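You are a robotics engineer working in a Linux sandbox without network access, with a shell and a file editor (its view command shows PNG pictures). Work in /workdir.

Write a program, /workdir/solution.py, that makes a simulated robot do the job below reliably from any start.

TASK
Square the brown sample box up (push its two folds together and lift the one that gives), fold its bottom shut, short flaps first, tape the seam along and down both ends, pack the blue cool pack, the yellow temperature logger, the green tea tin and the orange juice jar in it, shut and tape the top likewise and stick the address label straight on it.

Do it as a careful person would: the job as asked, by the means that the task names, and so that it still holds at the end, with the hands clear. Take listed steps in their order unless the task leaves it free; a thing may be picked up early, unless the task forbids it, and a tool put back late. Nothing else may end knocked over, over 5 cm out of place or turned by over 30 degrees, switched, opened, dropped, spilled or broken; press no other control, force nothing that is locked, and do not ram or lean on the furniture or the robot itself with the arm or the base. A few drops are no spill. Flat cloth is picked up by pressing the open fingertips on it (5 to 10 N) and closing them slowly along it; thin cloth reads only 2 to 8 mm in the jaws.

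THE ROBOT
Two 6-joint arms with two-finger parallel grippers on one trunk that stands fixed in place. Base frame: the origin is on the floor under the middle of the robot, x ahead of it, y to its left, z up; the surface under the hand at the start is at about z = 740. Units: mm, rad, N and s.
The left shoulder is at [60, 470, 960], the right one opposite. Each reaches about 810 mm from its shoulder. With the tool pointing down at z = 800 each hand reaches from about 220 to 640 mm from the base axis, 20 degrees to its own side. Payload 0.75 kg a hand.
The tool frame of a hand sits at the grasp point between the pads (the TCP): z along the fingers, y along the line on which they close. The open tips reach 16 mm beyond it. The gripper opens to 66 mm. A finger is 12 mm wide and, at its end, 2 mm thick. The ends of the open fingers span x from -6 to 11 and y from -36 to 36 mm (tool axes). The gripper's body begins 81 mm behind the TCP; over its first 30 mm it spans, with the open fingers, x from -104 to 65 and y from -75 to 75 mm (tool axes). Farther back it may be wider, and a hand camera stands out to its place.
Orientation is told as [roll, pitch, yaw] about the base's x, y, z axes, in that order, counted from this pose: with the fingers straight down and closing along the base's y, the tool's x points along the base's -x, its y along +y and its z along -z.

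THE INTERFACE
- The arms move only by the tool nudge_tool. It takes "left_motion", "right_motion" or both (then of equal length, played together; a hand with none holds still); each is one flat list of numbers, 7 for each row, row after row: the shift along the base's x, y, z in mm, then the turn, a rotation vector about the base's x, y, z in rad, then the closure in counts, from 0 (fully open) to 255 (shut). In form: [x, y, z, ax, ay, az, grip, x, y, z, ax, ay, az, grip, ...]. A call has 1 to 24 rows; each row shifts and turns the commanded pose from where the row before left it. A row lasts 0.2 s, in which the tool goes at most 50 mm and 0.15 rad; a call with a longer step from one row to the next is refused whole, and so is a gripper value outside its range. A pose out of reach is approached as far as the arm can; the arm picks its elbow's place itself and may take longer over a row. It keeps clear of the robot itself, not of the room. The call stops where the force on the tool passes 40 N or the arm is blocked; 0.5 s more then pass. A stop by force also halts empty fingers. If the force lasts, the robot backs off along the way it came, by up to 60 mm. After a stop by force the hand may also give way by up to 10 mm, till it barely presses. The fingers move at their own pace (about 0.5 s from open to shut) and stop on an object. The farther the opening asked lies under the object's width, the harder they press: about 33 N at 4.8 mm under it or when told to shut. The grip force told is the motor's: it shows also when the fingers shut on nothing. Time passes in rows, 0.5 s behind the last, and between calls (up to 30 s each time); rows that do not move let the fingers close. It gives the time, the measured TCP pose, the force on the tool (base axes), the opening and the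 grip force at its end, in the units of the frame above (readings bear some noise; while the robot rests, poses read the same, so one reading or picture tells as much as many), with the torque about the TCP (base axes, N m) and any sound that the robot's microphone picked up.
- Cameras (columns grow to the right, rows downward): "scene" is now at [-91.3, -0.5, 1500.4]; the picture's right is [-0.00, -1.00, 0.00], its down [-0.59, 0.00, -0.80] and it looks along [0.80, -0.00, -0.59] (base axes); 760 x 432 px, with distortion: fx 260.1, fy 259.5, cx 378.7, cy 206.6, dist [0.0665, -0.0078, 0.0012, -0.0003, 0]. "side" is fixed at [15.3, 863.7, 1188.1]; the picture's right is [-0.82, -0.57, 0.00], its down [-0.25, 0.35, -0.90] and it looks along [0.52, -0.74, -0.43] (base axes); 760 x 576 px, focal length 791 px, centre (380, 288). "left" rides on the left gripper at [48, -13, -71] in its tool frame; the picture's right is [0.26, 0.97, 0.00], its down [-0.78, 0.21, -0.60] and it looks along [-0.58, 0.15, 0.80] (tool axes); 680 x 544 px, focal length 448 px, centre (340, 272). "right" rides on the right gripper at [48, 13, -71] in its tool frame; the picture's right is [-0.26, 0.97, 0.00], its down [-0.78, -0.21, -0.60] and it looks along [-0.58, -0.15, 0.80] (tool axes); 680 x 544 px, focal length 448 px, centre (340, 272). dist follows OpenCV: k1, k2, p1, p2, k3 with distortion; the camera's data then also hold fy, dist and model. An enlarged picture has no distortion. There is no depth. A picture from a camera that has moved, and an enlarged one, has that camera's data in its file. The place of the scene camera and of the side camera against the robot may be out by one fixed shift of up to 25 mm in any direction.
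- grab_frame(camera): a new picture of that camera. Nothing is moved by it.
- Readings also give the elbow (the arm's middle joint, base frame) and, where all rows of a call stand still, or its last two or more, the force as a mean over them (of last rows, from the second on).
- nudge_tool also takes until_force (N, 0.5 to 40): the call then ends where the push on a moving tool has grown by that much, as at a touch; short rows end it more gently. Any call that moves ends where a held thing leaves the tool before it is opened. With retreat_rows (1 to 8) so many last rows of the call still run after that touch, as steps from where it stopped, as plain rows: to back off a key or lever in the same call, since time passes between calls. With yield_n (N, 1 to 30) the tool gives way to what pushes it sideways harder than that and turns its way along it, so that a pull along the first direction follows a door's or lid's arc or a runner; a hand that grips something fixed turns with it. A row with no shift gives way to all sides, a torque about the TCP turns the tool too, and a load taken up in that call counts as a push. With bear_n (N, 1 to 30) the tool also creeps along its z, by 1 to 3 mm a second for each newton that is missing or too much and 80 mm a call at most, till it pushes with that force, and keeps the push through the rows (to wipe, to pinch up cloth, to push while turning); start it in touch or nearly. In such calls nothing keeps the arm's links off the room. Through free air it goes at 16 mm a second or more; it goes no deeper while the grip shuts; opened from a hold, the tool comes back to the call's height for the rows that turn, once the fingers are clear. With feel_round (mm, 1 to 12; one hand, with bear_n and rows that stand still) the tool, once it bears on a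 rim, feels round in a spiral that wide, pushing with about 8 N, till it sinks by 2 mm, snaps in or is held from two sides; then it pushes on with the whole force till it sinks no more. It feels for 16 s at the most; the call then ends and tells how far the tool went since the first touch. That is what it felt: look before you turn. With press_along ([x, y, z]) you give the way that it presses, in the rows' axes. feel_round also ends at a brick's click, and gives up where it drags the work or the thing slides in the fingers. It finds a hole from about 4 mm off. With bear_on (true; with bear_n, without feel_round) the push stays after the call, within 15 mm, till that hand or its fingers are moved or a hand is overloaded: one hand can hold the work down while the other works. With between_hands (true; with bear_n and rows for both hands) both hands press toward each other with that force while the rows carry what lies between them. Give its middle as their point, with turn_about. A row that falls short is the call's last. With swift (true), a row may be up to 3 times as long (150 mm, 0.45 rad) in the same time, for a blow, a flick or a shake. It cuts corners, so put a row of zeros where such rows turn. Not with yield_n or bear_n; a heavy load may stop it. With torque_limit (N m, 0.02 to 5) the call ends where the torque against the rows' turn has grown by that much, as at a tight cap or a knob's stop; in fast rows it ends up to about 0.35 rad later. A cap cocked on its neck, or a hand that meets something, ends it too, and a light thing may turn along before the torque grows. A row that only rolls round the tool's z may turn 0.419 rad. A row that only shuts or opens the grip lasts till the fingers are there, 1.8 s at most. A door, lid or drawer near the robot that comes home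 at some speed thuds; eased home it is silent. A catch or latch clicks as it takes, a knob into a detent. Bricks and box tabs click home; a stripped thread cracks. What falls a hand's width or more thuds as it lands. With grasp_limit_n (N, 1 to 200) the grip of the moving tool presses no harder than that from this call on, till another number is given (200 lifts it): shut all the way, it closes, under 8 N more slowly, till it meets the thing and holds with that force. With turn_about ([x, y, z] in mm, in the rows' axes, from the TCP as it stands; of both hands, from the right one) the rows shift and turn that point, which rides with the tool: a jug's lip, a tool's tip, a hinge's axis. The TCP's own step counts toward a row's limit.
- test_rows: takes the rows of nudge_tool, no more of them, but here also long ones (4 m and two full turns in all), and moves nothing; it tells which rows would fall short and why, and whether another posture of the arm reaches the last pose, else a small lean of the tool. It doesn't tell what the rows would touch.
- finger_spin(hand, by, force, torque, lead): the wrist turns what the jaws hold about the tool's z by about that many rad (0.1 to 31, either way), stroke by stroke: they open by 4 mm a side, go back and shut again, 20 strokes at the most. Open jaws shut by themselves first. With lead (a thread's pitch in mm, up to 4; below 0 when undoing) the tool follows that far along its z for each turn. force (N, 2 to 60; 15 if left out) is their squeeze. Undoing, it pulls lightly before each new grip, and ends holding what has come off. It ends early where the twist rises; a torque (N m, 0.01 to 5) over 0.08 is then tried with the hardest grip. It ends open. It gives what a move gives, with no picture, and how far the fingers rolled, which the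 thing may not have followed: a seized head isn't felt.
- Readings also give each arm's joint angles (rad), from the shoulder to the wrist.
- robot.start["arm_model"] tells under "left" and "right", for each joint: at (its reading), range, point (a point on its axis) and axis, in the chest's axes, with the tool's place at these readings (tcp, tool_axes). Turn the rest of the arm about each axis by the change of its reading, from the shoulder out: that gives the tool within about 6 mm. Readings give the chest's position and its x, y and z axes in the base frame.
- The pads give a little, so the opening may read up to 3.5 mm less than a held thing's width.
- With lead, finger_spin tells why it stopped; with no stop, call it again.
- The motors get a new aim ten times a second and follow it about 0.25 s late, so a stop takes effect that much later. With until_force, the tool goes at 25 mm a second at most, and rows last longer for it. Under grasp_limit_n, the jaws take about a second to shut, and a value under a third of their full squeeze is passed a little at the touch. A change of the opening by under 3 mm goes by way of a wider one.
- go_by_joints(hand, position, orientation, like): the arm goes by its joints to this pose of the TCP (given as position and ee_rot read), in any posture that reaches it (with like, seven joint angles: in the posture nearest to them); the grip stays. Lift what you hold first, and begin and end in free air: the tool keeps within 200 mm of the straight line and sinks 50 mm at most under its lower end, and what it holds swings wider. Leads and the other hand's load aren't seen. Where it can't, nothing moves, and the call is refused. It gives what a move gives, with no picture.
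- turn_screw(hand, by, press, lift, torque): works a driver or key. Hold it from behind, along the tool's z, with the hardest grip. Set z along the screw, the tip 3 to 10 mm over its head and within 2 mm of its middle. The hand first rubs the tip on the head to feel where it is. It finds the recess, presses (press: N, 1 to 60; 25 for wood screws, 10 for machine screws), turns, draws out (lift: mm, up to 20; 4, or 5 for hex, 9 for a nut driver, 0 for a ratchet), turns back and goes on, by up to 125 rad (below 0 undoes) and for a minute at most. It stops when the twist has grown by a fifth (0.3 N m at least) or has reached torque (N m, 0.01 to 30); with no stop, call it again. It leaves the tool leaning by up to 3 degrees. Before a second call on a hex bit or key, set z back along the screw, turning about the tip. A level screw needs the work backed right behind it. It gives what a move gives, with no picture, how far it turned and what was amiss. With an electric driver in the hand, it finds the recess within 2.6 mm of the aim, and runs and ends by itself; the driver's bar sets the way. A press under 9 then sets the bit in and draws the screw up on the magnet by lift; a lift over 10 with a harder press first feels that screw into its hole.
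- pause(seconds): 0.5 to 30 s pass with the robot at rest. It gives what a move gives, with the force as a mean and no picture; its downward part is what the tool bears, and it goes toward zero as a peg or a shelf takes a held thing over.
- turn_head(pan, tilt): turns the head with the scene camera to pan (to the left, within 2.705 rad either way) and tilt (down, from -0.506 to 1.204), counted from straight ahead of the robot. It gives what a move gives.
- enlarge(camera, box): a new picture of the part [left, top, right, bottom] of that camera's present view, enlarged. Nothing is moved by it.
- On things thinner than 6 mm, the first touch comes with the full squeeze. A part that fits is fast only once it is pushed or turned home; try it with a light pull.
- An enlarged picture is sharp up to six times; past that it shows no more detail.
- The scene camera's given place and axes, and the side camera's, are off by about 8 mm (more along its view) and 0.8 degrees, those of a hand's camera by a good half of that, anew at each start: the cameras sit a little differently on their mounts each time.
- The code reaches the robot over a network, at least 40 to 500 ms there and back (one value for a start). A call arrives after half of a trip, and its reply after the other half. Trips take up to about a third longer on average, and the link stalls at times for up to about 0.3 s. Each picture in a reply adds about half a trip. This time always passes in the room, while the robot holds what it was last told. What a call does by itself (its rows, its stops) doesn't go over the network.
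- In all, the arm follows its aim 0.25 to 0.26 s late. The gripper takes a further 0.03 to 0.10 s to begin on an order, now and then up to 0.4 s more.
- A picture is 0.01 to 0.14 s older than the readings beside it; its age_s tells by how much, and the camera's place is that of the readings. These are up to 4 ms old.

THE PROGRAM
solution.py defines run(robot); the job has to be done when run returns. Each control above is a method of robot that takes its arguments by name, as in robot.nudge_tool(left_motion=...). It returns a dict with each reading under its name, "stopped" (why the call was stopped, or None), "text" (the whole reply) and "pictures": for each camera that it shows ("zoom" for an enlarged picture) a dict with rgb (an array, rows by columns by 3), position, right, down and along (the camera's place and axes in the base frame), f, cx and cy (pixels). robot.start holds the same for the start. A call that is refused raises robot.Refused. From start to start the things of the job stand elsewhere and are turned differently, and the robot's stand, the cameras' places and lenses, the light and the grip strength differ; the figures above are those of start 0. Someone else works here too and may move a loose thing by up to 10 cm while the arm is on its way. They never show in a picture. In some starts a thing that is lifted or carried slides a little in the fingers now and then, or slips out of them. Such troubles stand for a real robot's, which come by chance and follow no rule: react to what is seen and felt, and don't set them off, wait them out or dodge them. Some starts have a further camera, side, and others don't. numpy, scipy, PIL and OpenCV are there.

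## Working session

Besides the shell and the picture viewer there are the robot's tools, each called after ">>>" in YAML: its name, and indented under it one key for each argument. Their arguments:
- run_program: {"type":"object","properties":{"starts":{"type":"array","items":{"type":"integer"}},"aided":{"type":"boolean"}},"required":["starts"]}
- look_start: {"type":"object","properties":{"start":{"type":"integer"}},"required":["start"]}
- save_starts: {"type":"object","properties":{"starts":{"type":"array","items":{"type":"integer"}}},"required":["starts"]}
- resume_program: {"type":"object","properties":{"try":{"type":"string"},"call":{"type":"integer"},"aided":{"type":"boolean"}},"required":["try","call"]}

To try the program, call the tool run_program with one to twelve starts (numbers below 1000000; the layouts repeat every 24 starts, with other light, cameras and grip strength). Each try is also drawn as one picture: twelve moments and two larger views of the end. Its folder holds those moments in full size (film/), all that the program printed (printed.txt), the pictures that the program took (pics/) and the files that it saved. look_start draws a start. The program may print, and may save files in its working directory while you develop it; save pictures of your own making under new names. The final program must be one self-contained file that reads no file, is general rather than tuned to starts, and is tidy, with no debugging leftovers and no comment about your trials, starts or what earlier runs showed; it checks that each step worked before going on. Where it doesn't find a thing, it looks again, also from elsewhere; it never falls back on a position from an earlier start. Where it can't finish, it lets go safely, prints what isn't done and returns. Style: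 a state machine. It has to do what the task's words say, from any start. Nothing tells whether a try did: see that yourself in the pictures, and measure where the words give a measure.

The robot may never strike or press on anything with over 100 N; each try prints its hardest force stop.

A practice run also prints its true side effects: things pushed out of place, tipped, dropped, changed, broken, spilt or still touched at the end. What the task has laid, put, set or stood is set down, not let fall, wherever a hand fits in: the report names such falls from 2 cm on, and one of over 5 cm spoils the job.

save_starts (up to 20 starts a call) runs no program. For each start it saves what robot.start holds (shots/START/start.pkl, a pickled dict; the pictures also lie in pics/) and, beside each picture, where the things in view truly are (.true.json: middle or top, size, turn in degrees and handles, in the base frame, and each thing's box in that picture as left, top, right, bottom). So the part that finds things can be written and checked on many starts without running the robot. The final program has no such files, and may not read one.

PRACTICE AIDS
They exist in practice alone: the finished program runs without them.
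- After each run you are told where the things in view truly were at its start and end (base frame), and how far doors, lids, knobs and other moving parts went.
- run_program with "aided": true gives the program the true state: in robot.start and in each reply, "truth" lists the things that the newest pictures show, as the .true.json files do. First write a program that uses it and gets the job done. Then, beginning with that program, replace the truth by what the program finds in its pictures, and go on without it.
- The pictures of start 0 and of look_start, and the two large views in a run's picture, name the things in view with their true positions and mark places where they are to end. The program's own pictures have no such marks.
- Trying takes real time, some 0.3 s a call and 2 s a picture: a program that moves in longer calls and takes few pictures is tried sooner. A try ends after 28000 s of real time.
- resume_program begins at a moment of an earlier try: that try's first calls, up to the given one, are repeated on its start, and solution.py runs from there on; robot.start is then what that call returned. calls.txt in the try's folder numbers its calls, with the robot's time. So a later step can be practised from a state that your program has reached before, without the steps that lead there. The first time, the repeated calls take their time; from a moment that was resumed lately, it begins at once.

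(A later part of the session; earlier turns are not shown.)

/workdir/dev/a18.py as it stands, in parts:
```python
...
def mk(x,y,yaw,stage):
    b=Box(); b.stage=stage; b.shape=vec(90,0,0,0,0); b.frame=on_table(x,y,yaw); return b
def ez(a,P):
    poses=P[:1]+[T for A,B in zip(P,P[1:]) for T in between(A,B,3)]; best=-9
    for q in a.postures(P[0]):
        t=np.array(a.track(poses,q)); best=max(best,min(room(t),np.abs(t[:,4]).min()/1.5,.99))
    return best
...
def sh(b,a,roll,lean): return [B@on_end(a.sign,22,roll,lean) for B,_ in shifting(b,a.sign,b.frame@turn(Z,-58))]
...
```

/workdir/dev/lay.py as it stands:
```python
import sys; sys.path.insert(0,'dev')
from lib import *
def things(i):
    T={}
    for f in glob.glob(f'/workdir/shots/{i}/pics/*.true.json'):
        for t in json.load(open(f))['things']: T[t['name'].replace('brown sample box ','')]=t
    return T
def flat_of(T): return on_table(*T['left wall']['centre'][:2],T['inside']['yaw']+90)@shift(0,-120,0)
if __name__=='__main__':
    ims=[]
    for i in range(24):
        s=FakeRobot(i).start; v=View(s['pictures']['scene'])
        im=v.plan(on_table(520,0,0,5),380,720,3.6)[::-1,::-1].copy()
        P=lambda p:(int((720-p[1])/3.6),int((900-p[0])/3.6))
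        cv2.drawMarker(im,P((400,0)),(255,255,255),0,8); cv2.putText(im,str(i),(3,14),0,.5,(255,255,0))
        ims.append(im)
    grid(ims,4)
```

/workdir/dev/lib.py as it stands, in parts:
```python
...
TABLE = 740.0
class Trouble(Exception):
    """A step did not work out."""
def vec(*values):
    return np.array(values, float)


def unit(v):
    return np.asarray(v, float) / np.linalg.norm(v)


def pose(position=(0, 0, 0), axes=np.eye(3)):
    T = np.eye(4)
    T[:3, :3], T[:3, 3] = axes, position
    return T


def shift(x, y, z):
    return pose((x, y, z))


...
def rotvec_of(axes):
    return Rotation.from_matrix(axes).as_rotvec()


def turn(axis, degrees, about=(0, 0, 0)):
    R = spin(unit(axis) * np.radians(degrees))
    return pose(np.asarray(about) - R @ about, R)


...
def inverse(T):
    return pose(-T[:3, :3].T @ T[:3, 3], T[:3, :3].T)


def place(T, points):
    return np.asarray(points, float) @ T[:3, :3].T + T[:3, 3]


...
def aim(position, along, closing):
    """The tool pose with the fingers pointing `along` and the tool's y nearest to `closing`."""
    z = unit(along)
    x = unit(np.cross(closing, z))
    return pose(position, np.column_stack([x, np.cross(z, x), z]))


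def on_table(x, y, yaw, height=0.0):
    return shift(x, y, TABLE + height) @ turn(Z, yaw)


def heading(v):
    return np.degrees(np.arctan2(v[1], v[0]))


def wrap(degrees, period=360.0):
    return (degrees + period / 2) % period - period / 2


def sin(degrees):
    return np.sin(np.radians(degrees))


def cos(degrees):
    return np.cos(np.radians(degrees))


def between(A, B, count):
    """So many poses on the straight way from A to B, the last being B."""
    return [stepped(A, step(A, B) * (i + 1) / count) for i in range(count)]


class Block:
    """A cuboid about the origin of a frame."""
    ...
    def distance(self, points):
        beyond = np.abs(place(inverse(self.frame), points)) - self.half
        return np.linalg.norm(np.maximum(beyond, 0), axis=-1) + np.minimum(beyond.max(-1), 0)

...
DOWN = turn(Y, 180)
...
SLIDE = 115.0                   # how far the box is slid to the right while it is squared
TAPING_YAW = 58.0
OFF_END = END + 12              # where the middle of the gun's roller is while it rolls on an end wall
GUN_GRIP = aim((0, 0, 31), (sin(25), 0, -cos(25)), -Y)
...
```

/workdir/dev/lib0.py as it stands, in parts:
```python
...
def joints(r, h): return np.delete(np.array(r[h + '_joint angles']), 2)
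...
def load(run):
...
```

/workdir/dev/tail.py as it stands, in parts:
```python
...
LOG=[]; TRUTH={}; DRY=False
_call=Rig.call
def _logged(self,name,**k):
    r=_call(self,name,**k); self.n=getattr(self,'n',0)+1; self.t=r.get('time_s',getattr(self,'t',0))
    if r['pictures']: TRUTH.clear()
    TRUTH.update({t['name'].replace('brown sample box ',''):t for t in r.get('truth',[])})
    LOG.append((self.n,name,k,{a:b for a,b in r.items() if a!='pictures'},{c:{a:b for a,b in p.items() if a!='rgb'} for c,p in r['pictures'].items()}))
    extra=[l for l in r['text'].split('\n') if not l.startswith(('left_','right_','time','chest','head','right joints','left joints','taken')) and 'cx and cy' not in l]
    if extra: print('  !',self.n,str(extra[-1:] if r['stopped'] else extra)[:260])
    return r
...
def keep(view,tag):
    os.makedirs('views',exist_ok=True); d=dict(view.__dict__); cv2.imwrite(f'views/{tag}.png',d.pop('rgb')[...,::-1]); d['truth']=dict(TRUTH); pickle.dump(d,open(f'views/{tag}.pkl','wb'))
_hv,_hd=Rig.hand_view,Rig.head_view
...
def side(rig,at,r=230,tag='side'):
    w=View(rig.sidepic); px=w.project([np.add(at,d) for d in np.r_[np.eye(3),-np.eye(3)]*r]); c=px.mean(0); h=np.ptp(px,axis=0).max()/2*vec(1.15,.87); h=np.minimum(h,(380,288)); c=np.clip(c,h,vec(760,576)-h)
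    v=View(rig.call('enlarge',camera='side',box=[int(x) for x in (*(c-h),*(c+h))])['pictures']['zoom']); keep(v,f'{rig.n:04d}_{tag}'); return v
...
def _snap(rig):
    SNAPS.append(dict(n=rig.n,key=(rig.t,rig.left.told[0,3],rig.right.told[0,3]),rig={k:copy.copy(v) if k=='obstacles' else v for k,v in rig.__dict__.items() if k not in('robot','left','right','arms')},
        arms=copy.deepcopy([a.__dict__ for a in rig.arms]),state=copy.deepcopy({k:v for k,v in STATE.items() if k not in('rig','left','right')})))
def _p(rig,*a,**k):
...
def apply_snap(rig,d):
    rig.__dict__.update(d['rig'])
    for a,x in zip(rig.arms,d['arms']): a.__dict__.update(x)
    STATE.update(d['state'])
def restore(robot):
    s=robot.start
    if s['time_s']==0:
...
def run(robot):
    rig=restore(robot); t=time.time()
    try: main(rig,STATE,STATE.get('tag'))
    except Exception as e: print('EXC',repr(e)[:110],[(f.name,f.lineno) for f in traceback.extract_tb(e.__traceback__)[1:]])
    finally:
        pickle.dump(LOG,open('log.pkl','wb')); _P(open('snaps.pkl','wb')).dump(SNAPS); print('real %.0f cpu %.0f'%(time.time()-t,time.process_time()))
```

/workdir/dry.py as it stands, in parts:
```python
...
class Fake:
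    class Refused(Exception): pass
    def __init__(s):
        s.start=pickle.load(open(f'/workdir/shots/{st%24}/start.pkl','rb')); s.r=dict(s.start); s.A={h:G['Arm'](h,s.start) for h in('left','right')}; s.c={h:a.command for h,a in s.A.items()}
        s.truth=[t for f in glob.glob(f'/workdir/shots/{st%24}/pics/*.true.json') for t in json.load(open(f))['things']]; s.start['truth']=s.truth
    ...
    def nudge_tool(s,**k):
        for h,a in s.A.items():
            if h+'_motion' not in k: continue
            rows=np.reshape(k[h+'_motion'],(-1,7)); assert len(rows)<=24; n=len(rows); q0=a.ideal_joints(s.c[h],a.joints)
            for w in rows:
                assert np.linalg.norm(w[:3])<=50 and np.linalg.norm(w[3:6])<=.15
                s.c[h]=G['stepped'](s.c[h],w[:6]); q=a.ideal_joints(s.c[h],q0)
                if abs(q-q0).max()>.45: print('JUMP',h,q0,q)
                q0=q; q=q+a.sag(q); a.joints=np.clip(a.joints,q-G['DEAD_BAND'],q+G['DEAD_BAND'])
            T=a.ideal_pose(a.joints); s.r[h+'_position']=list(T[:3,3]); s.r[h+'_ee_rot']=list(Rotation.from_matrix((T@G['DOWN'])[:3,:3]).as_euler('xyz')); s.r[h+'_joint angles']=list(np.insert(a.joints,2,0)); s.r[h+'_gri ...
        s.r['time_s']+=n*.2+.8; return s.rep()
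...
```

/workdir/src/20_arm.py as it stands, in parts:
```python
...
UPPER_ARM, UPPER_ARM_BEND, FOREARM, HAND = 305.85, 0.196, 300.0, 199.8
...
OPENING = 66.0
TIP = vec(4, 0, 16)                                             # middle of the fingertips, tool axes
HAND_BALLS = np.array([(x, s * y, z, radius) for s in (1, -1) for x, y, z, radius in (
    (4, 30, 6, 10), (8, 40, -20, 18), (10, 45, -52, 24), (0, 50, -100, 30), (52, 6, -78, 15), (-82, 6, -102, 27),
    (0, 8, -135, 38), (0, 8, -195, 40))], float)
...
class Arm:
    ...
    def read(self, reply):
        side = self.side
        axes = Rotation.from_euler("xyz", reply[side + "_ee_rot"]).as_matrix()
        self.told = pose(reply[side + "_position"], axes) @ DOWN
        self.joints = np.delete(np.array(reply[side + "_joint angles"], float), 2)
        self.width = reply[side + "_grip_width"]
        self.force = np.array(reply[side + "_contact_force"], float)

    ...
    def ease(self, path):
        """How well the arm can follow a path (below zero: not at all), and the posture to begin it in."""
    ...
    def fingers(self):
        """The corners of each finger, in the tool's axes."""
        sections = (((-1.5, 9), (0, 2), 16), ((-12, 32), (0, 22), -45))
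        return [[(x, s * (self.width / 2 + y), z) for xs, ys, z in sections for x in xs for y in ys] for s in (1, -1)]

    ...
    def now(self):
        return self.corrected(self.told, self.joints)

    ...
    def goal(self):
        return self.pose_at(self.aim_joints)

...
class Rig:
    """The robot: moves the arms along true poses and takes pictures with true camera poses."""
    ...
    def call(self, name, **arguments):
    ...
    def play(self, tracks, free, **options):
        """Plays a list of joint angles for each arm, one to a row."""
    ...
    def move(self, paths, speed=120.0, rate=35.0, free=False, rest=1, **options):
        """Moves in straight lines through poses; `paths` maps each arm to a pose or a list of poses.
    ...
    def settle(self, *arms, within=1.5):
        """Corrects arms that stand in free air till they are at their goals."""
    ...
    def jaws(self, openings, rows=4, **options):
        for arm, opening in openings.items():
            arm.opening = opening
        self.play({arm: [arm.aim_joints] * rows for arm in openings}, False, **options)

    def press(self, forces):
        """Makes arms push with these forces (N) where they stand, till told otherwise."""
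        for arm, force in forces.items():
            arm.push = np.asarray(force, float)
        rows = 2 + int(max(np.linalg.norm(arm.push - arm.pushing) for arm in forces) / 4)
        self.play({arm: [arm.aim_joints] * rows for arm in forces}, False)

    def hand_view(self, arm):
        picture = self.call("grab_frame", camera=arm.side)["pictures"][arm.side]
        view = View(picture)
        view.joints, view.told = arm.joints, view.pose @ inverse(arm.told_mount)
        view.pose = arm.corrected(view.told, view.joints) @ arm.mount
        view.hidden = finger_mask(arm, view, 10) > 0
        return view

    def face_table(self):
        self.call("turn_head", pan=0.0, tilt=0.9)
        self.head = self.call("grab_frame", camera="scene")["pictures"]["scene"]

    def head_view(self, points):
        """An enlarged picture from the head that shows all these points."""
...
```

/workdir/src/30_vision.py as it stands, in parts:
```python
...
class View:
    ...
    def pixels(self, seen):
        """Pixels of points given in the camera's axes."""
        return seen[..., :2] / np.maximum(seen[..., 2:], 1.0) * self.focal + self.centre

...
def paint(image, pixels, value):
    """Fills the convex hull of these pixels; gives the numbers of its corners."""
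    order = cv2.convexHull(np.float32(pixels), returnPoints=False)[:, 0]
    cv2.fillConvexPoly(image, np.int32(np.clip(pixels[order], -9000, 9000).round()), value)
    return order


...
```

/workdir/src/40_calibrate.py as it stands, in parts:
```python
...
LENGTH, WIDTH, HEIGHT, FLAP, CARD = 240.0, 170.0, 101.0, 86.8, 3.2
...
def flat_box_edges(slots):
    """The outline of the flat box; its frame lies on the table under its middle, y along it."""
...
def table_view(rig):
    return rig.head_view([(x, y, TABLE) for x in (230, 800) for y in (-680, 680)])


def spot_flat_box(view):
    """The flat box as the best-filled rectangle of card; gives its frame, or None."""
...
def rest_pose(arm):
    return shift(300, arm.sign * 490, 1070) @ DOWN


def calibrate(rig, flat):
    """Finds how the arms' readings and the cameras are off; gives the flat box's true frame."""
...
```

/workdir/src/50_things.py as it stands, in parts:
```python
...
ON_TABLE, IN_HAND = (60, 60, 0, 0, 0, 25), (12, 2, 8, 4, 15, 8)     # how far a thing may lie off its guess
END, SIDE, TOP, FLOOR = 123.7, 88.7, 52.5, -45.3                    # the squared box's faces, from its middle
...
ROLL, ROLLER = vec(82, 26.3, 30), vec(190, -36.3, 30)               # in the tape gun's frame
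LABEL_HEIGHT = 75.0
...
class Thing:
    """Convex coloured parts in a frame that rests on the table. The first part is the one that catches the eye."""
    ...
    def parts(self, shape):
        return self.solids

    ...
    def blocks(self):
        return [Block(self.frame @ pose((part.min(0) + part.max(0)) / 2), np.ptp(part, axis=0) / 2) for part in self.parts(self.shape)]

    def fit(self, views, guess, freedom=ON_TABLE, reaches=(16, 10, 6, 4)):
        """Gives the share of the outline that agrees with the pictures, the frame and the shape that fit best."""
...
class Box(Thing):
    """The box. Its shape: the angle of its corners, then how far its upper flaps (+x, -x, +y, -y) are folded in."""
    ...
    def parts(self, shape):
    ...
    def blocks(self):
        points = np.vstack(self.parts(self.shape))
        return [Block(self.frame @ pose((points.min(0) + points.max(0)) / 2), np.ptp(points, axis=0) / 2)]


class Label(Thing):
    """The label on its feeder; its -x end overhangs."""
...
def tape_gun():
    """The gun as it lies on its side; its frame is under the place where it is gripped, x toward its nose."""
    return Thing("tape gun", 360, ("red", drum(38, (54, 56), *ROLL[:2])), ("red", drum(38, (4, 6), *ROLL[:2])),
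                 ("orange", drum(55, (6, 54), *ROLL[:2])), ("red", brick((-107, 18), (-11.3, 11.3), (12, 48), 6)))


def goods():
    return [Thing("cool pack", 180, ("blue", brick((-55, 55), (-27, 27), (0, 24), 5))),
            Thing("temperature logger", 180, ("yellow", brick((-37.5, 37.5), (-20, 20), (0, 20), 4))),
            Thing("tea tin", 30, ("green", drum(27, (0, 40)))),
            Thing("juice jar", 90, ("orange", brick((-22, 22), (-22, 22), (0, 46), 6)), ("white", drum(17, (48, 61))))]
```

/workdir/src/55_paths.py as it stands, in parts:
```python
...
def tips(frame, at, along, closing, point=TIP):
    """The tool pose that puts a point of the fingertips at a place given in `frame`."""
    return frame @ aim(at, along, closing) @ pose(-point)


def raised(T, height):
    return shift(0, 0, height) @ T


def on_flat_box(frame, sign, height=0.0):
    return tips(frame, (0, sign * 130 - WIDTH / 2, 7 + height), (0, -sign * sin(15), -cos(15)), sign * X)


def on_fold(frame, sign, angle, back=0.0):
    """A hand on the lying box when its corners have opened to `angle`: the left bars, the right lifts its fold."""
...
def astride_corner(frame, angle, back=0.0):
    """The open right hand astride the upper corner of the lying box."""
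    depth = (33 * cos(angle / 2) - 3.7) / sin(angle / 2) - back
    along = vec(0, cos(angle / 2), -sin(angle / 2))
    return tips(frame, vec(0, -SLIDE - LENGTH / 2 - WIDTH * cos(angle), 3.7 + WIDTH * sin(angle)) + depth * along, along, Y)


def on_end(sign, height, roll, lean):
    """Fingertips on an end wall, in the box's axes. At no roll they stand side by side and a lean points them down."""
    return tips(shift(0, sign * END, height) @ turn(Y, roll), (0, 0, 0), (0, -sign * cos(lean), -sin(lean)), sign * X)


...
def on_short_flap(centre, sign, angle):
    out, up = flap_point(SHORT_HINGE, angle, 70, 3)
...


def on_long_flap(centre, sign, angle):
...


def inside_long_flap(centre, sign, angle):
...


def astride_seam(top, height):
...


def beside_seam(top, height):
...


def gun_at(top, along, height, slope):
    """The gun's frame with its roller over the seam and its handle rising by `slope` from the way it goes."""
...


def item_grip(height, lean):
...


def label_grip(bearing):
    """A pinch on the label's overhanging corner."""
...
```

```bash
cd /workdir && cat > src/60_job.py <<'E'
# ---------------------------------------------------------------- looking, taking and carrying

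class Bench:
    """What is known of the things on the table, and the handling that several steps of the job share."""

    def __init__(self, robot):
        self.rig = Rig(robot)
        self.left, self.right = self.arms = self.rig.arms
        self.box, self.gun, self.label, self.goods = Box(), tape_gun(), Label(), goods()
        self.loose = [*self.goods, self.gun, self.label]
        self.held = None

    def neighbours(self, but=None):
        return [block for thing in self.loose if thing is not but and thing.frame is not None for block in thing.blocks()]

    def clearance(self, poses, but=None):
        """How far a hand at these poses stays from the loose things."""
        centres = np.vstack([place(T, HAND_BALLS[:, :3]) for T in poses])
        radii = np.tile(HAND_BALLS[:, 3], len(poses))
        return min(((block.distance(centres) - radii).min() for block in self.neighbours(but)), default=100.0)

    def masked(self, view, thing):
        """Marks where the other things are in a picture, so that they are not taken for this one."""
        mask = np.zeros(view.rgb.shape[:2], np.uint8)
        for other in (self.box, self.gun, self.goods[-1]):
            if other is not thing and other in (self.box, *self.loose) and other.frame is not None:
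                for part in other.parts(other.shape):
                    points = place(inverse(view.pose) @ other.frame, part)
                    if points[:, 2].min() > 20:
                        paint(mask, view.pixels(points), 1)
        view.shaded = cv2.dilate(mask, np.ones((5, 5), np.uint8)) > 0
        return view

    def close_up(self, points, margin=35):
        return self.rig.head_view(np.vstack([points + margin * way for way in (X, Y, -X, -Y)]))

    def search_views(self):
        """Pictures of the table: from the head, again with the hands out of the way, then from the hands."""
        yield table_view(self.rig)
        self.hands_away()
        yield table_view(self.rig)
        for arm in self.arms:
            for x, y in ((330, 330), (250, 560), (480, 470), (430, 130)):
                self.swing({arm: shift(x, arm.sign * y, 1090) @ turn(Y, 12) @ DOWN})
                yield self.rig.hand_view(arm)
            self.swing({arm: rest_pose(arm)})

    def see(self, thing, arm=None):
        """Measures a thing afresh, with a hand's camera or the head's; gives how far off it was thought to be."""
        before = None if thing.frame is None else thing.points()
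        if before is not None:
            view = self.masked(self.rig.hand_view(arm) if arm else self.close_up(before), thing)
            if self.accept(thing, thing.fit([view], thing.frame)):
                return np.linalg.norm(thing.points() - before, axis=1).mean()
        for view in self.search_views():
            if self.accept(thing, thing.spot(self.masked(view, thing))):
                self.accept(thing, thing.fit([self.masked(self.close_up(thing.points()), thing)], thing.frame))
                return np.inf
        raise Trouble("I cannot find the " + thing.name)

    @staticmethod
    def accept(thing, fit):
        agreement, frame, shape = fit
        if agreement > 0.5:
            thing.frame, thing.shape = on_table(*frame[:2, 3], wrap(heading(frame[:, 0]) - 10, thing.period) + 10), shape
        return agreement > 0.5

    def swing(self, goals):
        self.rig.obstacles = [] if self.box.frame is None else self.box.blocks()
        self.rig.swing(goals)

    def hands_away(self):
        self.swing({arm: rest_pose(arm) for arm in self.arms})

    def approach(self, path_for, arms=None):
        """Brings hands to the starts of their paths, and lays these out anew from where the box then stands."""
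        def paths():
            return {arm: path_for(arm.sign) for arm in arms or self.arms}

        for _ in range(3):
            self.swing(paths())
            if self.see(self.box) < 15:
                return paths()
        raise Trouble("the box does not stay where I saw it")

    def follow(self, paths, first, last=None, **options):
        self.rig.move({arm: path[first:last] for arm, path in paths.items()}, **options)

    def carry(self, course, station, squeeze=6.0):
        """Takes the box by its end walls between both hands, along a course to a station."""
        def path_for(sign):
            holds = course(self.box, sign, station)
            (first, before), (last, after) = [(B @ shift(0, sign * 22, 0) @ hold, B @ shift(0, sign * 40, 0) @ hold)
                                              for B, hold in (holds[0], holds[-1])]
            return [raised(before, 60), first, *(B @ hold for B, hold in holds), last, raised(after, 60)]

        def inward(i):
            line = unit(place(paths[self.right][i], TIP) - place(paths[self.left][i], TIP))
            return {arm: arm.sign * squeeze * line for arm in self.arms}

        self.left.opening = self.right.opening = 52
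        paths = self.approach(path_for)
        self.follow(paths, 1, 2, free=True)
        self.rig.settle(*self.arms, within=2.5)
        self.follow(paths, 2, 3, speed=40)
        self.rig.press(inward(2))
        for i in range(3, len(paths[self.left]) - 2):
            if np.linalg.norm(place(self.left.now, TIP) - place(self.right.now, TIP)) < 2 * END - 20:
                raise Trouble("the box is not between my hands")
            self.left.push, self.right.push = inward(i).values()
            self.follow(paths, i, i + 1, speed=80, rest=0)
        self.rig.press({arm: np.zeros(3) for arm in self.arms})
        self.box.frame = station
        self.follow(paths, -2, speed=70)

    def pick(self, arm, thing, grips, width, opening):
        """Takes a thing from the table with the handiest of these grips."""
        def path(grip):
            T = thing.frame @ grip
            return [raised(T @ shift(20, 0, -70), 30), T @ shift(0, 0, -40), T]

        def handiness(grip):
            return min(arm.ease(path(grip))[0] * 100, self.clearance(path(grip)[1:], thing), 15)

        arm.opening = opening
        self.see(thing)
        for _ in range(4):
            grip = max(grips, key=handiness)
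            self.swing({arm: path(grip)})
            frame = thing.frame
            if self.see(thing, arm) < 12:
                break
        else:
            raise Trouble("the %s does not stay where I saw it" % thing.name)
        thing.frame = thing.frame @ turn(Z, round(heading((inverse(thing.frame) @ frame)[:, 0]) / thing.period) * thing.period)
        self.rig.move({arm: path(grip)[1]}, free=True)
        self.rig.settle(arm, within=2.5)
        self.rig.move({arm: path(grip)[2]}, speed=60)
        self.rig.jaws({arm: 0}, 5)
        if abs(arm.width - width) > 5:
            self.rig.jaws({arm: opening})
            raise Trouble("I did not get hold of the " + thing.name)
        self.held = Hold(arm, thing, inverse(thing.frame) @ arm.now, thing.frame, width)
        self.loose.remove(thing)

    def lift(self, weight, height):
        hold = self.held
        balls = [(*place(inverse(hold.grip), part.mean(0)), np.ptp(part, axis=0).max() / 2) for part in hold.thing.solids]
        hold.arm.load, hold.arm.load_balls = (weight, np.mean(balls, axis=0)[:3]), np.array(balls)
        self.rig.move({hold.arm: raised(hold.arm.goal, height)}, speed=80)
        hold.check()

    def see_held(self):
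        """Measures how the held thing sits in the fingers."""
        hold = self.held
        hold.check()
        guess = hold.arm.now @ inverse(hold.grip)
        views = [self.close_up(place(guess, np.vstack(hold.thing.solids))), self.rig.hand_view(hold.arm)]
        agreement, frame, _ = hold.thing.fit(views, guess, IN_HAND)
        if agreement > 0.4:
            hold.grip = inverse(frame) @ hold.arm.now

    def set_down(self, frame):
        """Lowers the held thing to this frame from above it, and lets it go."""
        hold, arm = self.held, self.held.arm
        T = frame @ hold.grip
        self.rig.move({arm: raised(T, -1.5)}, speed=50)
        hold.check()
        self.unload()
        self.rig.jaws({arm: min(arm.width + 14, OPENING)})
        hold.thing.frame = frame
        self.rig.move({arm: T @ shift(0, 0, -35)}, speed=60)

    def unload(self):
        arm, self.held = self.held.arm, None
        arm.load, arm.load_balls, arm.push_point = (0.0, np.zeros(3)), np.zeros((0, 4)), TIP

    def put_back(self):
        hold = self.held
        self.swing({hold.arm: [raised(hold.home @ hold.grip, height) for height in (110, 0)]})
        self.see_held()
        self.rig.move({hold.arm: raised(hold.home @ hold.grip, 20)}, free=True)
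        self.set_down(hold.home)
        self.loose.append(hold.thing)
        self.rig.move({hold.arm: raised(hold.arm.goal, 70)})

    def station(self, yaw):
        """A place for the upright box that both hands reach and that has room round it."""
        def merit(at):
            free = min((block.distance(vec(*at, TABLE + 10)) for block in self.neighbours()), default=300)
            return min(free, 185) - 0.3 * np.hypot(at[0] - 372, at[1] - 10)

        return on_table(*max(itertools.product(range(352, 393, 10), range(-50, 51, 10)), key=merit), yaw)

    def bring_box(self, yaw):
        """Sees to it that the upright box stands at its station, turned so far."""
        for _ in range(3):
            self.see(self.box)
            station = self.station(yaw)
            off = inverse(station) @ self.box.frame
            if np.linalg.norm(off[:3, 3]) < 22 and abs(heading(off[:, 0])) < 5:
                return
            self.carry(shifting, station, 9.0 if self.box.stage == "top" else 6.0)
        raise Trouble("I cannot bring the box to its place")


class Hold:
    """A thing in a hand: the tool's pose in the thing's frame, and where the thing was taken from."""

    def __init__(self, arm, thing, grip, home, width):
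        self.arm, self.thing, self.grip, self.home, self.width = arm, thing, grip, home, width

    def check(self):
        if self.arm.width < self.width - 8:
            raise Trouble("the %s slipped out of my fingers" % self.thing.name)


# ---------------------------------------------------------------- the job

PACKING = (                     # place across the box, height over its floor, yaw; grip height and lean; width, weight
    (-5, 0, 90, 21, 20, 54, 1.4), (-5, 24, 90, 20, 20, 40, 0.6), (57, 0, 180, 26, 30, 54, 0.8), (-62, 0, 0, 33, 24, 44, 1.2))


class Job(Bench):
    """The state machine: each state is a method that gives the name of the next."""

    def __init__(self, robot):
        super().__init__(robot)
        self.state = "survey"

    def survey(self):
        self.hands_away()
        self.rig.face_table()
        flat = spot_flat_box(table_view(self.rig))
        if flat is None:
            raise Trouble("I cannot find the flat box")
        self.box.frame = calibrate(self.rig, flat) @ shift(0, WIDTH / 2, 0)
        view = table_view(self.rig)
        for thing in self.loose[::-1]:
            if not self.accept(thing, thing.spot(self.masked(view, thing))):
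                self.see(thing)
        return "make_room"

    def squaring_merit(self, frame):
        """How well both hands get at the flat box if it lies in this frame."""
        box = Box()
        box.frame, box.shape = frame @ shift(0, -SLIDE - 40, 0), vec(80, 0, 0, 0, 0)
        merits = []
        for arm in self.arms:
            poses = [on_fold(frame, arm.sign, *how) for how in ((2, 6), (50, 0), (90, 0))]
            poses += [raised(poses[0], 100), raised(box.centre @ shift(0, arm.sign * 40, 0) @ on_end(arm.sign, 12, 90, 28), 80)]
            merits += [self.clearance(poses), *(590 - np.linalg.norm(place(T, -HAND * Z) - arm.shoulder) for T in poses)]
        return np.minimum(np.subtract(merits, 8), 0).sum() - 0.3 * max(abs(heading(frame[:, 0])) - 20, 0)

    def make_room(self):
        """Slides the flat box to where there is room for the fingers beside its folds."""
        def room_round(frame):
            points = place(frame @ shift(0, -WIDTH / 2, 0), outline)
            return min(block.distance(points).min() for block in self.neighbours())

        self.see(self.box)
        start, outline = self.box.frame, flat_box_edges(False).points[::3]
        middle, yaw = place(start, (0, -WIDTH / 2, 0)), heading(start[:, 0])
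        least, best = min(room_round(start) - 2, 5), (self.squaring_merit(start) + 5, None)
        for x, y, angle in itertools.product(range(-120, 61, 20), range(-50, 51, 10), (0, -yaw / 3, -yaw * 2 / 3, -6, 6)):
            effort, frame = 0.03 * np.hypot(x, y) + 0.1 * abs(angle), shift(x, y, 0) @ turn(Z, angle, middle) @ start
            if -effort > best[0] and middle[0] + x > 330 and min(map(room_round, between(start, frame, 3))) > least:
                best = max(best, (self.squaring_merit(frame) - effort, frame), key=lambda pair: pair[0])
        if best[1] is not None:
            self.left.opening = self.right.opening = 50
            paths = self.approach(lambda sign: [on_flat_box(self.box.frame, sign, 100), on_flat_box(self.box.frame, sign),
                                                on_flat_box(best[1], sign), on_flat_box(best[1], sign, 100)])
            self.follow(paths, 1, 2, speed=80)
            self.rig.press({arm: -4 * Z for arm in self.arms})
            self.follow(paths, 2, 3, speed=50, rate=15)
            self.rig.press({arm: np.zeros(3) for arm in self.arms})
            self.follow(paths, 3)
            self.box.frame = best[1]
            self.see(self.box)
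        return "square_up"

    def square_up(self):
        box, rig, left, right = self.box, self.rig, self.left, self.right
        left.opening = right.opening = OPENING
        paths = self.approach(lambda sign: [raised(on_fold(box.frame, sign, 2, 5), height) for height in (100, 14, 0)]
                              + [on_fold(box.frame, sign, 2)])
        frame, along = box.frame, box.frame[:3, 1]
        self.follow(paths, 1, 2, speed=70, free=True)
        rig.settle(left, right)
        self.follow(paths, 2, speed=30)
        rig.press({left: -20 * along, right: 20 * along})
        for first, last, force in ((2, 6, 20), (6, 15, 15), (15, 55, 5), (55, 95, 3)):
            left.push, right.push = -force * along, force * unit(along * (LENGTH + WIDTH * cos(last)) - Z * WIDTH * sin(last) / 2)
            angles = np.linspace(first, last, (last - first) // 3 + 1)[1:]
            rig.move({arm: [on_fold(frame, arm.sign, angle) for angle in angles] for arm in self.arms}, speed=15 if last < 20 else 50)
        left.push, right.push = np.zeros(3), -2 * Z
        rig.move({left: [pose(along * out + Z * up) @ left.goal for out, up in ((25, 25), (100, 100), (180, 160))],
                  right: astride_corner(frame, 92)}, speed=80)
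        rig.move({right: [astride_corner(frame, angle) for angle in range(95, 135, 4)]}, speed=60)
        right.push = np.zeros(3)
        rig.move({right: [astride_corner(frame, angle, (131 - angle) * 0.4) for angle in range(127, 84, -4)]
                  + [pose(50 * Z - 60 * along) @ astride_corner(frame, 85, 20)]}, speed=60)
        box.frame, box.shape, box.play = frame @ shift(0, -SLIDE - 40, 0), vec(80, 0, 0, 0, 0), vec(20, 0, 0, 0, 0)
        self.see(box)
        return "stand_up"

    def stand_up(self):
        self.carry(standing_up, self.station(0))
        self.box.stage, self.box.shape, self.box.play = "bottom", vec(88, 0, 0, 0, 0), vec(10, 0, 0, 0, 0)
        self.see(self.box)
        return "fold_short_flaps"

    def fold_short_flaps(self):
        """Folds them far past level, so that they lie level once they have sprung back."""
        box = self.box
        self.bring_box(0)
        self.left.opening = self.right.opening = 20
        paths = self.approach(lambda sign: [raised(on_short_flap(box.centre, sign, -35), 50)]
                              + [on_short_flap(box.centre, sign, angle) for angle in range(-20, 171, 10)])
        self.follow(paths, 1, 2, free=True)
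        self.follow(paths, 2, speed=70)
        self.rig.move({arm: path[:11:-1] + [raised(path[10], 100)] for arm, path in paths.items()})
        box.shape[3:] = 88
        return "fold_long_flaps"

    def fold_long_flaps(self):
        box = self.box
        self.bring_box(TAPING_YAW)
        self.left.opening = self.right.opening = 0
        angles = np.linspace(box.shape[1:3].min() - 18, 90, 14)
        paths = self.approach(lambda sign: [raised(on_long_flap(box.centre, sign, angles[0] - 20), 60)]
                              + [on_long_flap(box.centre, sign, angle) for angle in angles])
        self.follow(paths, 1, 2, free=True)
        self.follow(paths, 2, speed=60)
        self.rig.press({arm: -7 * Z for arm in self.arms})
        self.left.push = self.right.push = np.zeros(3)
        self.rig.move({arm: path[:7:-1] + [raised(path[6], 70)] for arm, path in paths.items()}, speed=70)
        box.shape[1:3], box.play[1:3] = 47, 20
        return "hold_shut"

    def hold_shut(self):
        box, left = self.box, self.left
        left.opening = OPENING
        self.swing({self.right: rest_pose(self.right)})
        paths = self.approach(lambda sign: [astride_seam(box.top, height) for height in (110, 80, 4)], [left])
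        self.follow(paths, 1, 2, free=True)
        self.rig.settle(left)
        self.follow(paths, 2, speed=50)
        self.rig.press({left: -14 * Z})
        box.shape[1:], box.play[1:] = 90, 0
        self.see(box)
        return "take_gun"

    def take_gun(self):
        self.pick(self.right, self.gun, [GUN_GRIP], 22, 50)
        self.lift(4.3, 150)
        self.right.load_balls = np.vstack([self.right.load_balls, (*place(inverse(self.held.grip), ROLLER - 15 * X), 35)])
        return "tape"

    def roller(self):
        """Where the gun's roller is: along the seam and over it."""
        return place(inverse(self.box.top) @ self.right.now @ inverse(self.held.grip), ROLLER)[::2]

    def roll(self, *stops, push=(0, 0), **options):
        """Leads the roller through stops (along the seam, over it, the handle's slope), pushing along and up."""
        self.right.push = self.box.top[:3, ::2] @ push
        self.rig.move({self.right: [gun_at(self.box.top, *stop) @ self.held.grip for stop in stops]}, **options)
        self.held.check()

    def steer(self, along, height, slope):
        """Brings the roller, with the tape dragging on it, just to this place; gives how far it had to aim off."""
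        off = np.zeros(3)
        for _ in range(5):
            self.roll(off + (along, height, slope), speed=40)
            miss = (along, height) - self.roller()
            if np.abs(miss).max() < 2:
                break
            off[:2] += 0.8 * miss
        return off

    def tape(self):
        box, rig, left, right = self.box, self.rig, self.left, self.right
        course = ((-175, 40, 100), (-160, -52, 120), (-110, 12, 100), (0, 12, 80), (112, 12, 45), (140, -60, 30))
        self.swing({right: [gun_at(box.top, *stop) @ self.held.grip for stop in course]})
        self.see_held()
        right.push_point = place(inverse(self.held.grip), ROLLER)
        self.roll((-160, -52, 120), free=True)
        rig.settle(right)
        self.roll((-OFF_END, -52, 120), speed=40)
        rig.press({right: 7.5 * box.top[:3, 0]})
        self.roll((-OFF_END, 0, 115), push=(7.5, 0), speed=35)
        self.roll((-OFF_END, 20, 105), (-114, 20, 100), speed=40)
        self.roll((-112, 12, 100), push=(0, -5), speed=30)
        self.roll((-15, 12, 85), push=(2, -5), speed=50)
        left.push = np.zeros(3)
        rig.move({left: [raised(left.goal, 40), shift(0, 80, 110) @ left.goal]}, speed=80)
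        self.swing({left: [beside_seam(box.top, height) for height in (50, 0)]})
        rig.move({left: beside_seam(box.top, 4)}, speed=50)
        rig.press({left: -12 * Z})
        self.roll((40, 12, 70), (112, 12, 45), push=(2, -5), speed=50)
        self.roll((126, 16, 38), speed=40)
        self.steer(OFF_END + 5, 8, 32)
        off = self.steer(OFF_END + 3, -7, 30)
        rig.press({right: -8.5 * box.top[:3, 0]})
        self.roll(off + (OFF_END, -52, 30), push=(-7.5, 0), speed=30)
        self.roll((OFF_END + 15, -55, 30), (215, 5, 60), (200, 90, 70), speed=70)
        left.push = np.zeros(3)
        rig.move({left: shift(0, 40, 90) @ left.goal})
        return "return_gun"

    def return_gun(self):
        self.put_back()
        return "check_tape"

    def check_tape(self):
        self.hands_away()
        self.see(self.box)
        top = self.box.top
        way = top[:3, :3] @ (146, -130, -130)
        eye = aim(place(top, (-270, 130, 80)), way, np.cross(way, Z))
        self.swing({self.right: max(([eye @ turn(Z, roll) @ inverse(self.right.mount)] for roll in (-90, 90)),
                                    key=lambda path: self.right.ease(path)[0])})
        self.rig.hand_view(self.right)
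        return "turn_over" if self.box.stage == "bottom" else "stick_label"

    def turn_over(self):
        self.bring_box(0)
        self.carry(turning_over, self.station(0))
        self.box.stage, self.box.shape, self.box.play = "top", vec(90, 0, 0, 0, 0), vec(4, 5, 5, 5, 5)
        self.see(self.box)
        return "spread_flaps"

    def spread_flaps(self):
        """Bends the long flaps outward to let the hand in."""
        box = self.box
        self.bring_box(0)
        self.left.opening = self.right.opening = 0
        paths = self.approach(lambda sign: [raised(inside_long_flap(box.centre, sign, 10), 70)]
                              + [inside_long_flap(box.centre, sign, angle) for angle in range(10, -81, -10)])
        self.follow(paths, 1, 2, free=True)
        self.follow(paths, 2, speed=60)
        self.rig.move({arm: path[:2:-1] + path[:1] for arm, path in paths.items()}, speed=90)
        box.shape[1:3], box.play[1:3] = -30, 20
        self.hands_away()
        self.see(box)
        return "pack"

    def pack(self):
        box, left = self.box, self.left
        thing, (across, height, yaw, *how, width, weight) = next(pair for pair in zip(self.goods, PACKING) if pair[0] in self.loose)
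        self.pick(left, thing, [turn(Z, angle) @ item_grip(*how) for angle in range(0, 360, thing.period)], width, OPENING)
        self.held.grip = turn(Z, -round(heading(self.held.grip[:, 0]) / thing.period) * thing.period) @ self.held.grip
        self.lift(weight, 110)

        def spot():
            return box.centre @ shift(across, 0, FLOOR + height) @ turn(Z, yaw)

        self.approach(lambda sign: [raised(spot(), over) @ self.held.grip for over in (200 - height, 0)], [left])
        self.see_held()
        above = raised(box.centre @ shift(-across / 8, 0, 0) @ inverse(box.centre) @ spot(), 75) @ self.held.grip
        self.rig.move({left: above}, free=True)
        self.rig.settle(left)
        self.rig.move({left: raised(spot(), 48) @ self.held.grip}, speed=50)
        self.set_down(spot())
        self.rig.move({left: raised(left.goal, 180)})
        self.rig.hand_view(left)
        return "fold_short_flaps" if thing is self.goods[-1] else "pack"

    def stick_label(self):
        box, rig, left, right = self.box, self.rig, self.left, self.right

        def spot():
            return box.centre @ shift(-45, 0, TOP) @ turn(Z, -90)

        def pad(x, y, height):
            return tips(spot(), (x, y, height), (0, -cos(50), -sin(50)), X)

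        self.pick(right, self.label, [label_grip(bearing) for bearing in (60, 75, 90)], 0, 44)
        grip = shift(0, 0, -LABEL_HEIGHT) @ self.held.grip
        rig.move({right: [self.label.frame @ shift(-back, 0, LABEL_HEIGHT + up) @ grip for back, up in ((15, 15), (30, 130))]}, speed=50)
        left.opening = 50
        self.approach(lambda sign: [pad(20, 60, 120), pad(20, 5, 0)] if sign > 0 else [raised(spot(), over) @ grip for over in (110, 0)])
        rig.move({right: raised(spot(), 90) @ grip}, free=True)
        rig.settle(right)
        rig.move({right: raised(spot(), 4) @ grip}, speed=40)
        rig.move({left: [pad(20, 5, 30), pad(20, 5, 4)]}, speed=70)
        rig.press({left: -10 * Z})
        rig.jaws({right: 10}, 5)
        self.unload()
        rig.move({right: pose(-55 * unit(right.goal[:3, 2] * (1, 1, 0))) @ right.goal}, speed=30)
        rig.move({right: raised(right.goal, 90)})
        self.swing({right: rest_pose(right)})
        for x, y in ((-20, -22), (-20, 22), (20, 22), (20, -22)):
            left.push = np.zeros(3)
            rig.move({left: [raised(left.goal, 25), pad(x, y, 25), pad(x, y, 4)]}, speed=70)
            rig.press({left: -7 * Z})
        left.push = np.zeros(3)
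        rig.move({left: raised(left.goal, 80)})
        self.hands_away()
        self.see(box)
        return "done"
E
python3 - <<'E'
p='/workdir/dev/tail.py'; s=open(p).read()
s=s.replace("d['truth']=dict(TRUTH);","d.pop('masks'); d.pop('shaded'); d['hid']=np.packbits(d.pop('hidden')); d['truth']=dict(TRUTH); d['state']=STATE.get('state');")
s=s.replace("state=copy.deepcopy({k:v for k,v in STATE.items() if k not in('rig','left','right')})","state=copy.deepcopy({k:v for k,v in STATE.items() if k not in('rig','left','right','arms')},{id(a):a.side for a in rig.arms})")
s=s.replace("copy.copy(v) if k=='obstacles' else v","copy.copy(v) if k=='obstacles' else [] if k=='heard' else v")
s=s.replace("    STATE.update(d['state'])\n","    STATE.update(d['state'])\n    if STATE.get('held'): STATE['held'].arm=getattr(rig,STATE['held'].arm)\n")
s=s.replace("if extra: print(","if extra: note(")
s=s.replace("_call=Rig.call","NOTE=open('notes.txt','w',buffering=1)\ndef note(*a): print(*a,file=NOTE)\n_call=Rig.call")
open(p,'w').write(s)
E
cat > dev/job.py <<'E'
STOP=None; FITS=[]
def name_of(t): return next((n for n in TRUTH if n.endswith(t.name)),None)
def flaps(): return ' '.join(f"{''.join(w[0] for w in n.split())}={t['now']:.0f}" for n,t in sorted(TRUTH.items()) if 'now' in t and (abs(t['now'])>.5))
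def vs_truth(job,t,frame):
    if 'gauge' not in STATE or not TRUTH: return ''
    g=STATE['gauge']
    if t is job.box:
        I=inverse(t.centre)@g
        return ' '.join(f"{n[0]}{n[1]}{place(I,TRUTH[n]['centre'])}" for n in('brown sample box','back wall','left wall','right wall') if n in TRUTH)+' '+flaps()
    n=name_of(t)
    if not n: return 'no truth'
    x=TRUTH[n]; c=place(inverse(frame)@g,x['centre'])
    if t is job.gun: return f"true off {c-(ROLL+(-33.8,-10,-1))} {place(inverse(frame)@g,x['handles'][0])-ROLL-(-127.6,-26.6,-1)} tilt {x['tilt']}"
    return f"true off {c} yaw {wrap(x['yaw']+heading(g[:,0])-heading(frame[:,0]),90):.1f} tilt {x['tilt']}"
_fit=Thing.fit
def _f(s,views,guess,*a,**k):
    if DRY: return 1.,guess,s.shape
    r=_fit(s,views,guess,*a,**k)
    if not k: s.last=r[0]; FITS.append(dict(n=STATE['rig'].n,state=STATE['state'],name=s.name,views=[getattr(v,'tag',None) for v in views],shaded=[np.packbits(v.shaded) for v in views],guess=guess,args=a,shape=s.shape.copy(),play=s.play.copy(),stage=getattr(s,'stage',None),r=r,gauge=STATE.get('gauge')))
    return r
Thing.fit=_f
_keep=keep
def keep(view,tag): _keep(view,tag); view.tag=tag
_see,_held,_roll,_cal=Bench.see,Bench.see_held,Job.roll,calibrate
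def _s(s,t,arm=None,**k):
    d=_see(s,t,arm,**k); note(' ',s.rig.n,'see',t.name,'q %.2f moved %.1f'%(t.last,d),t.frame[:2,3],'%.1f'%heading(t.frame[:,0]),t.shape if len(t.shape) else '',vs_truth(s,t,t.frame)); return d
def _h(s):
    g=s.held.grip; r=_held(s); h=s.held; note(' ',s.rig.n,'held',h.thing.name,'q %.2f'%h.thing.last,six(g@inverse(h.grip)),'w',h.arm.width,vs_truth(s,h.thing,h.arm.now@inverse(h.grip))); return r
def _r(s,*a,**k): _roll(s,*a,**k); note('   ',s.rig.n,'roll',np.array(a[-1]),k.get('push',''),'->',place(inverse(s.box.top)@s.right.now@inverse(s.held.grip),ROLLER),'w',s.right.width,'q4 %.2f'%s.right.joints[4])
_press=Rig.press
def _pr(s,f):
    _press(s,f); note('   ',s.n,'press',*[f"{a.side[0]} {np.linalg.norm(a.push):.0f}N off {place(a.now,a.push_point)-place(a.goal,a.push_point)} F {a.force}" for a in f])
Bench.see,Bench.see_held,Job.roll,Rig.press=_s,_h,_r,_pr
def six(T): return np.r_[T[:3,3],np.degrees(rotvec_of(T[:3,:3]))]
def make_job(rig):
    job=Job(rig.robot if rig.robot.start['time_s']==0 else type('R',(),dict(start=pickle.load(open('/workdir/shots/3/start.pkl','rb')))))
    for k,v in job.__dict__.items(): STATE.setdefault(k,v)
    STATE.update(rig=rig,left=rig.left,right=rig.right,arms=rig.arms); job.__dict__=STATE; return job
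def dry_world(job):
    def spot(s,view):
        n=name_of(s)
        if s is job.box: return 1.,s.frame,s.shape
        if n is None: return 1.,job.box.frame@shift(0,-420,0),s.shape
        x=TRUTH[n]; F=on_table(*x['centre'][:2],x['yaw']+90*(s is job.label)); return 1.,F@shift(-44,-15.6,0) if s is job.gun else F,s.shape
    Thing.spot=spot; j=Rig.jaws; p=Bench.pick
    def pick(s,arm,t,grips,width,*a,**k): s.rig.robot.floor={arm.side:width}; return p(s,arm,t,grips,width,*a,**k)
    Bench.pick=pick
def start_hook(job): pass
def main(rig,S,tag):
    job=make_job(rig)
    if DRY: dry_world(job)
    start_hook(job)
    try:
        while job.state not in('done',STOP):
            note('==',job.state,job.box.stage,'call',rig.n,'t',round(rig.t),'cpu %.0f'%time.process_time()); old=job.state
            job.state=getattr(job,job.state)()
            if old=='survey' and 'left wall' in TRUTH: STATE['gauge']=job.box.frame@shift(0,35,0)@inverse(on_table(*TRUTH['left wall']['centre'][:2],TRUTH['inside']['yaw']+90)); note('gauge',six(STATE['gauge']))
            rig.call('pause',seconds=0.5); _snap(rig)
    finally: print('ended in',job.state,job.box.stage,'call',rig.n); pickle.dump(FITS,open('fits.pkl','wb'))
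E
python3 - <<'E'
p='/workdir/dry.py'; s=open(p).read()
s=s.replace("s.r[h+'_grip_width']=66*(1-w[6]/255)","s.r[h+'_grip_width']=max(66*(1-w[6]/255),s.floor.get(h,0))").replace("    class Refused(Exception): pass\n","    class Refused(Exception): pass\n    floor={}\n")
open(p,'w').write(s)
E
./b dev/job.py && time ./dry.py 3; grep == /tmp/dry/notes.txt
```

```text
ended in make_room lying call 7
DRY FAIL AttributeError("'Box' object has no attribute 'last'") [('main', 1745), ('make_room', 1375), ('_s', 1715)] 
== survey lying call 0 t 0 cpu 1
== make_room lying call 6 t 4 cpu 1
real	0m1.036s
user	0m0.920s
sys	0m0.147s
```

```bash
cd /workdir
sed -i 's/^Thing.fit=_f/Thing.fit=_f; Thing.last=0/' dev/job.py; ./b dev/job.py && time ./dry.py 3; grep == /tmp/dry/notes.txt
```

```text
ended in fold_long_flaps bottom call 52
DRY FAIL Trouble('the left arm does not reach') [('main', 1745), ('fold_long_flaps', 1442), ('bring_box', 1317), ('carry', 1216), ('approach', 1195), ('swing', 1184), ('swing', 421)] [(-1.0, array([ 0.5,  0.2,  1.7, -2.6, -1.3, -1.2]), array([ 0.8,  0.1,  2.1, -2.5, -0.7, -0.7]), array([ 1.2, -0.1,  2.1,  3. , -0.6,  0.8]))]
== survey lying call 0 t 0 cpu 1
== make_room lying call 6 t 4 cpu 1
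== square_up lying call 16 t 17 cpu 2
== stand_up lying call 30 t 51 cpu 3
== fold_short_flaps bottom call 44 t 73 cpu 3
== fold_long_flaps bottom call 51 t 87 cpu 3
real	0m4.432s
user	0m3.355s
sys	0m0.246s
```

```bash
cd /workdir && cat > dev/a19.py <<'E'
import sys; sys.argv=['','none']; exec(open('dev/a18.py').read())
plate=Block(shift(0,0,740),(190,2000,95))
for roll,lean in ((0,45),(0,62),(20,60),(35,58),(50,55),(65,55),(90,45),(195,-62),(215,-62),(230,-60),(245,-60)):
    r=[]
    for st in('bottom','top'):
        e=[];c=[]
        for x in(352,392):
            for y in(-50,0,50):
                b=mk(x,y,58,st); P=sh(b,L,roll,lean); e.append(int(100*ez(L,P))); c.append(min((plate.distance(place(T,HAND_BALLS[:,:3]))-HAND_BALLS[:,3]).min() for T in P))
        r+=[e,'plate',int(min(c))]
    B=place(on_end(1,22,roll,lean),HAND_BALLS[3:8,:3].tolist()+HAND_BALLS[11:,:3].tolist()); rad=np.tile(HAND_BALLS[3:8,3],2)
    print(roll,lean,*r,'wall',int((B[:,1]-rad).min()-END),'low',int((B[:,2]-rad).min()+52))
E
python3 dev/a19.py
```

```text
0 45 [9, 6, 6, 10, 8, 5] plate 69 [14, 19, 24, 10, 16, 21] plate -5 wall -4 low 91
0 62 [40, 37, 35, 41, 38, 36] plate 72 [20, 15, 11, 22, 17, 13] plate 2 wall -47 low 119
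20 60 [25, 21, 18, 26, 22, 20] plate 81 [7, 2, 3, 9, 4, 5] plate 13 wall -42 low 110
35 58 [10, 12, 17, 15, 18, 22] plate 72 [15, 21, 27, 16, 22, 28] plate 5 wall -37 low 97
50 55 [24, 29, 35, 27, 32, 38] plate 60 [29, 36, 41, 18, 26, 32] plate -8 wall -29 low 68
65 55 [31, 36, 33, 18, 27, 24] plate 47 [14, 21, 26, 1, 10, 16] plate -11 wall -29 low 39
90 45 [12, 22, 22, 11, 18, 16] plate 7 [1, 6, 10, -10, -3, 1] plate -26 wall -4 low -5
195 -62 [-100, -100, -100, -100, -100, -18] plate 79 [-100, -100, -100, -100, -100, -14] plate 12 wall -13 low 107
215 -62 [15, 17, 21, 21, 22, 26] plate 77 [15, 20, 26, 17, 22, 27] plate 1 wall -13 low 95
230 -60 [26, 31, 37, 30, 36, 37] plate 70 [27, 34, 40, 15, 24, 30] plate -14 wall -9 low 68
245 -60 [28, 30, 27, 13, 20, 18] plate 56 [11, 19, 25, -2, 7, 14] plate -27 wall -9 low 40
```

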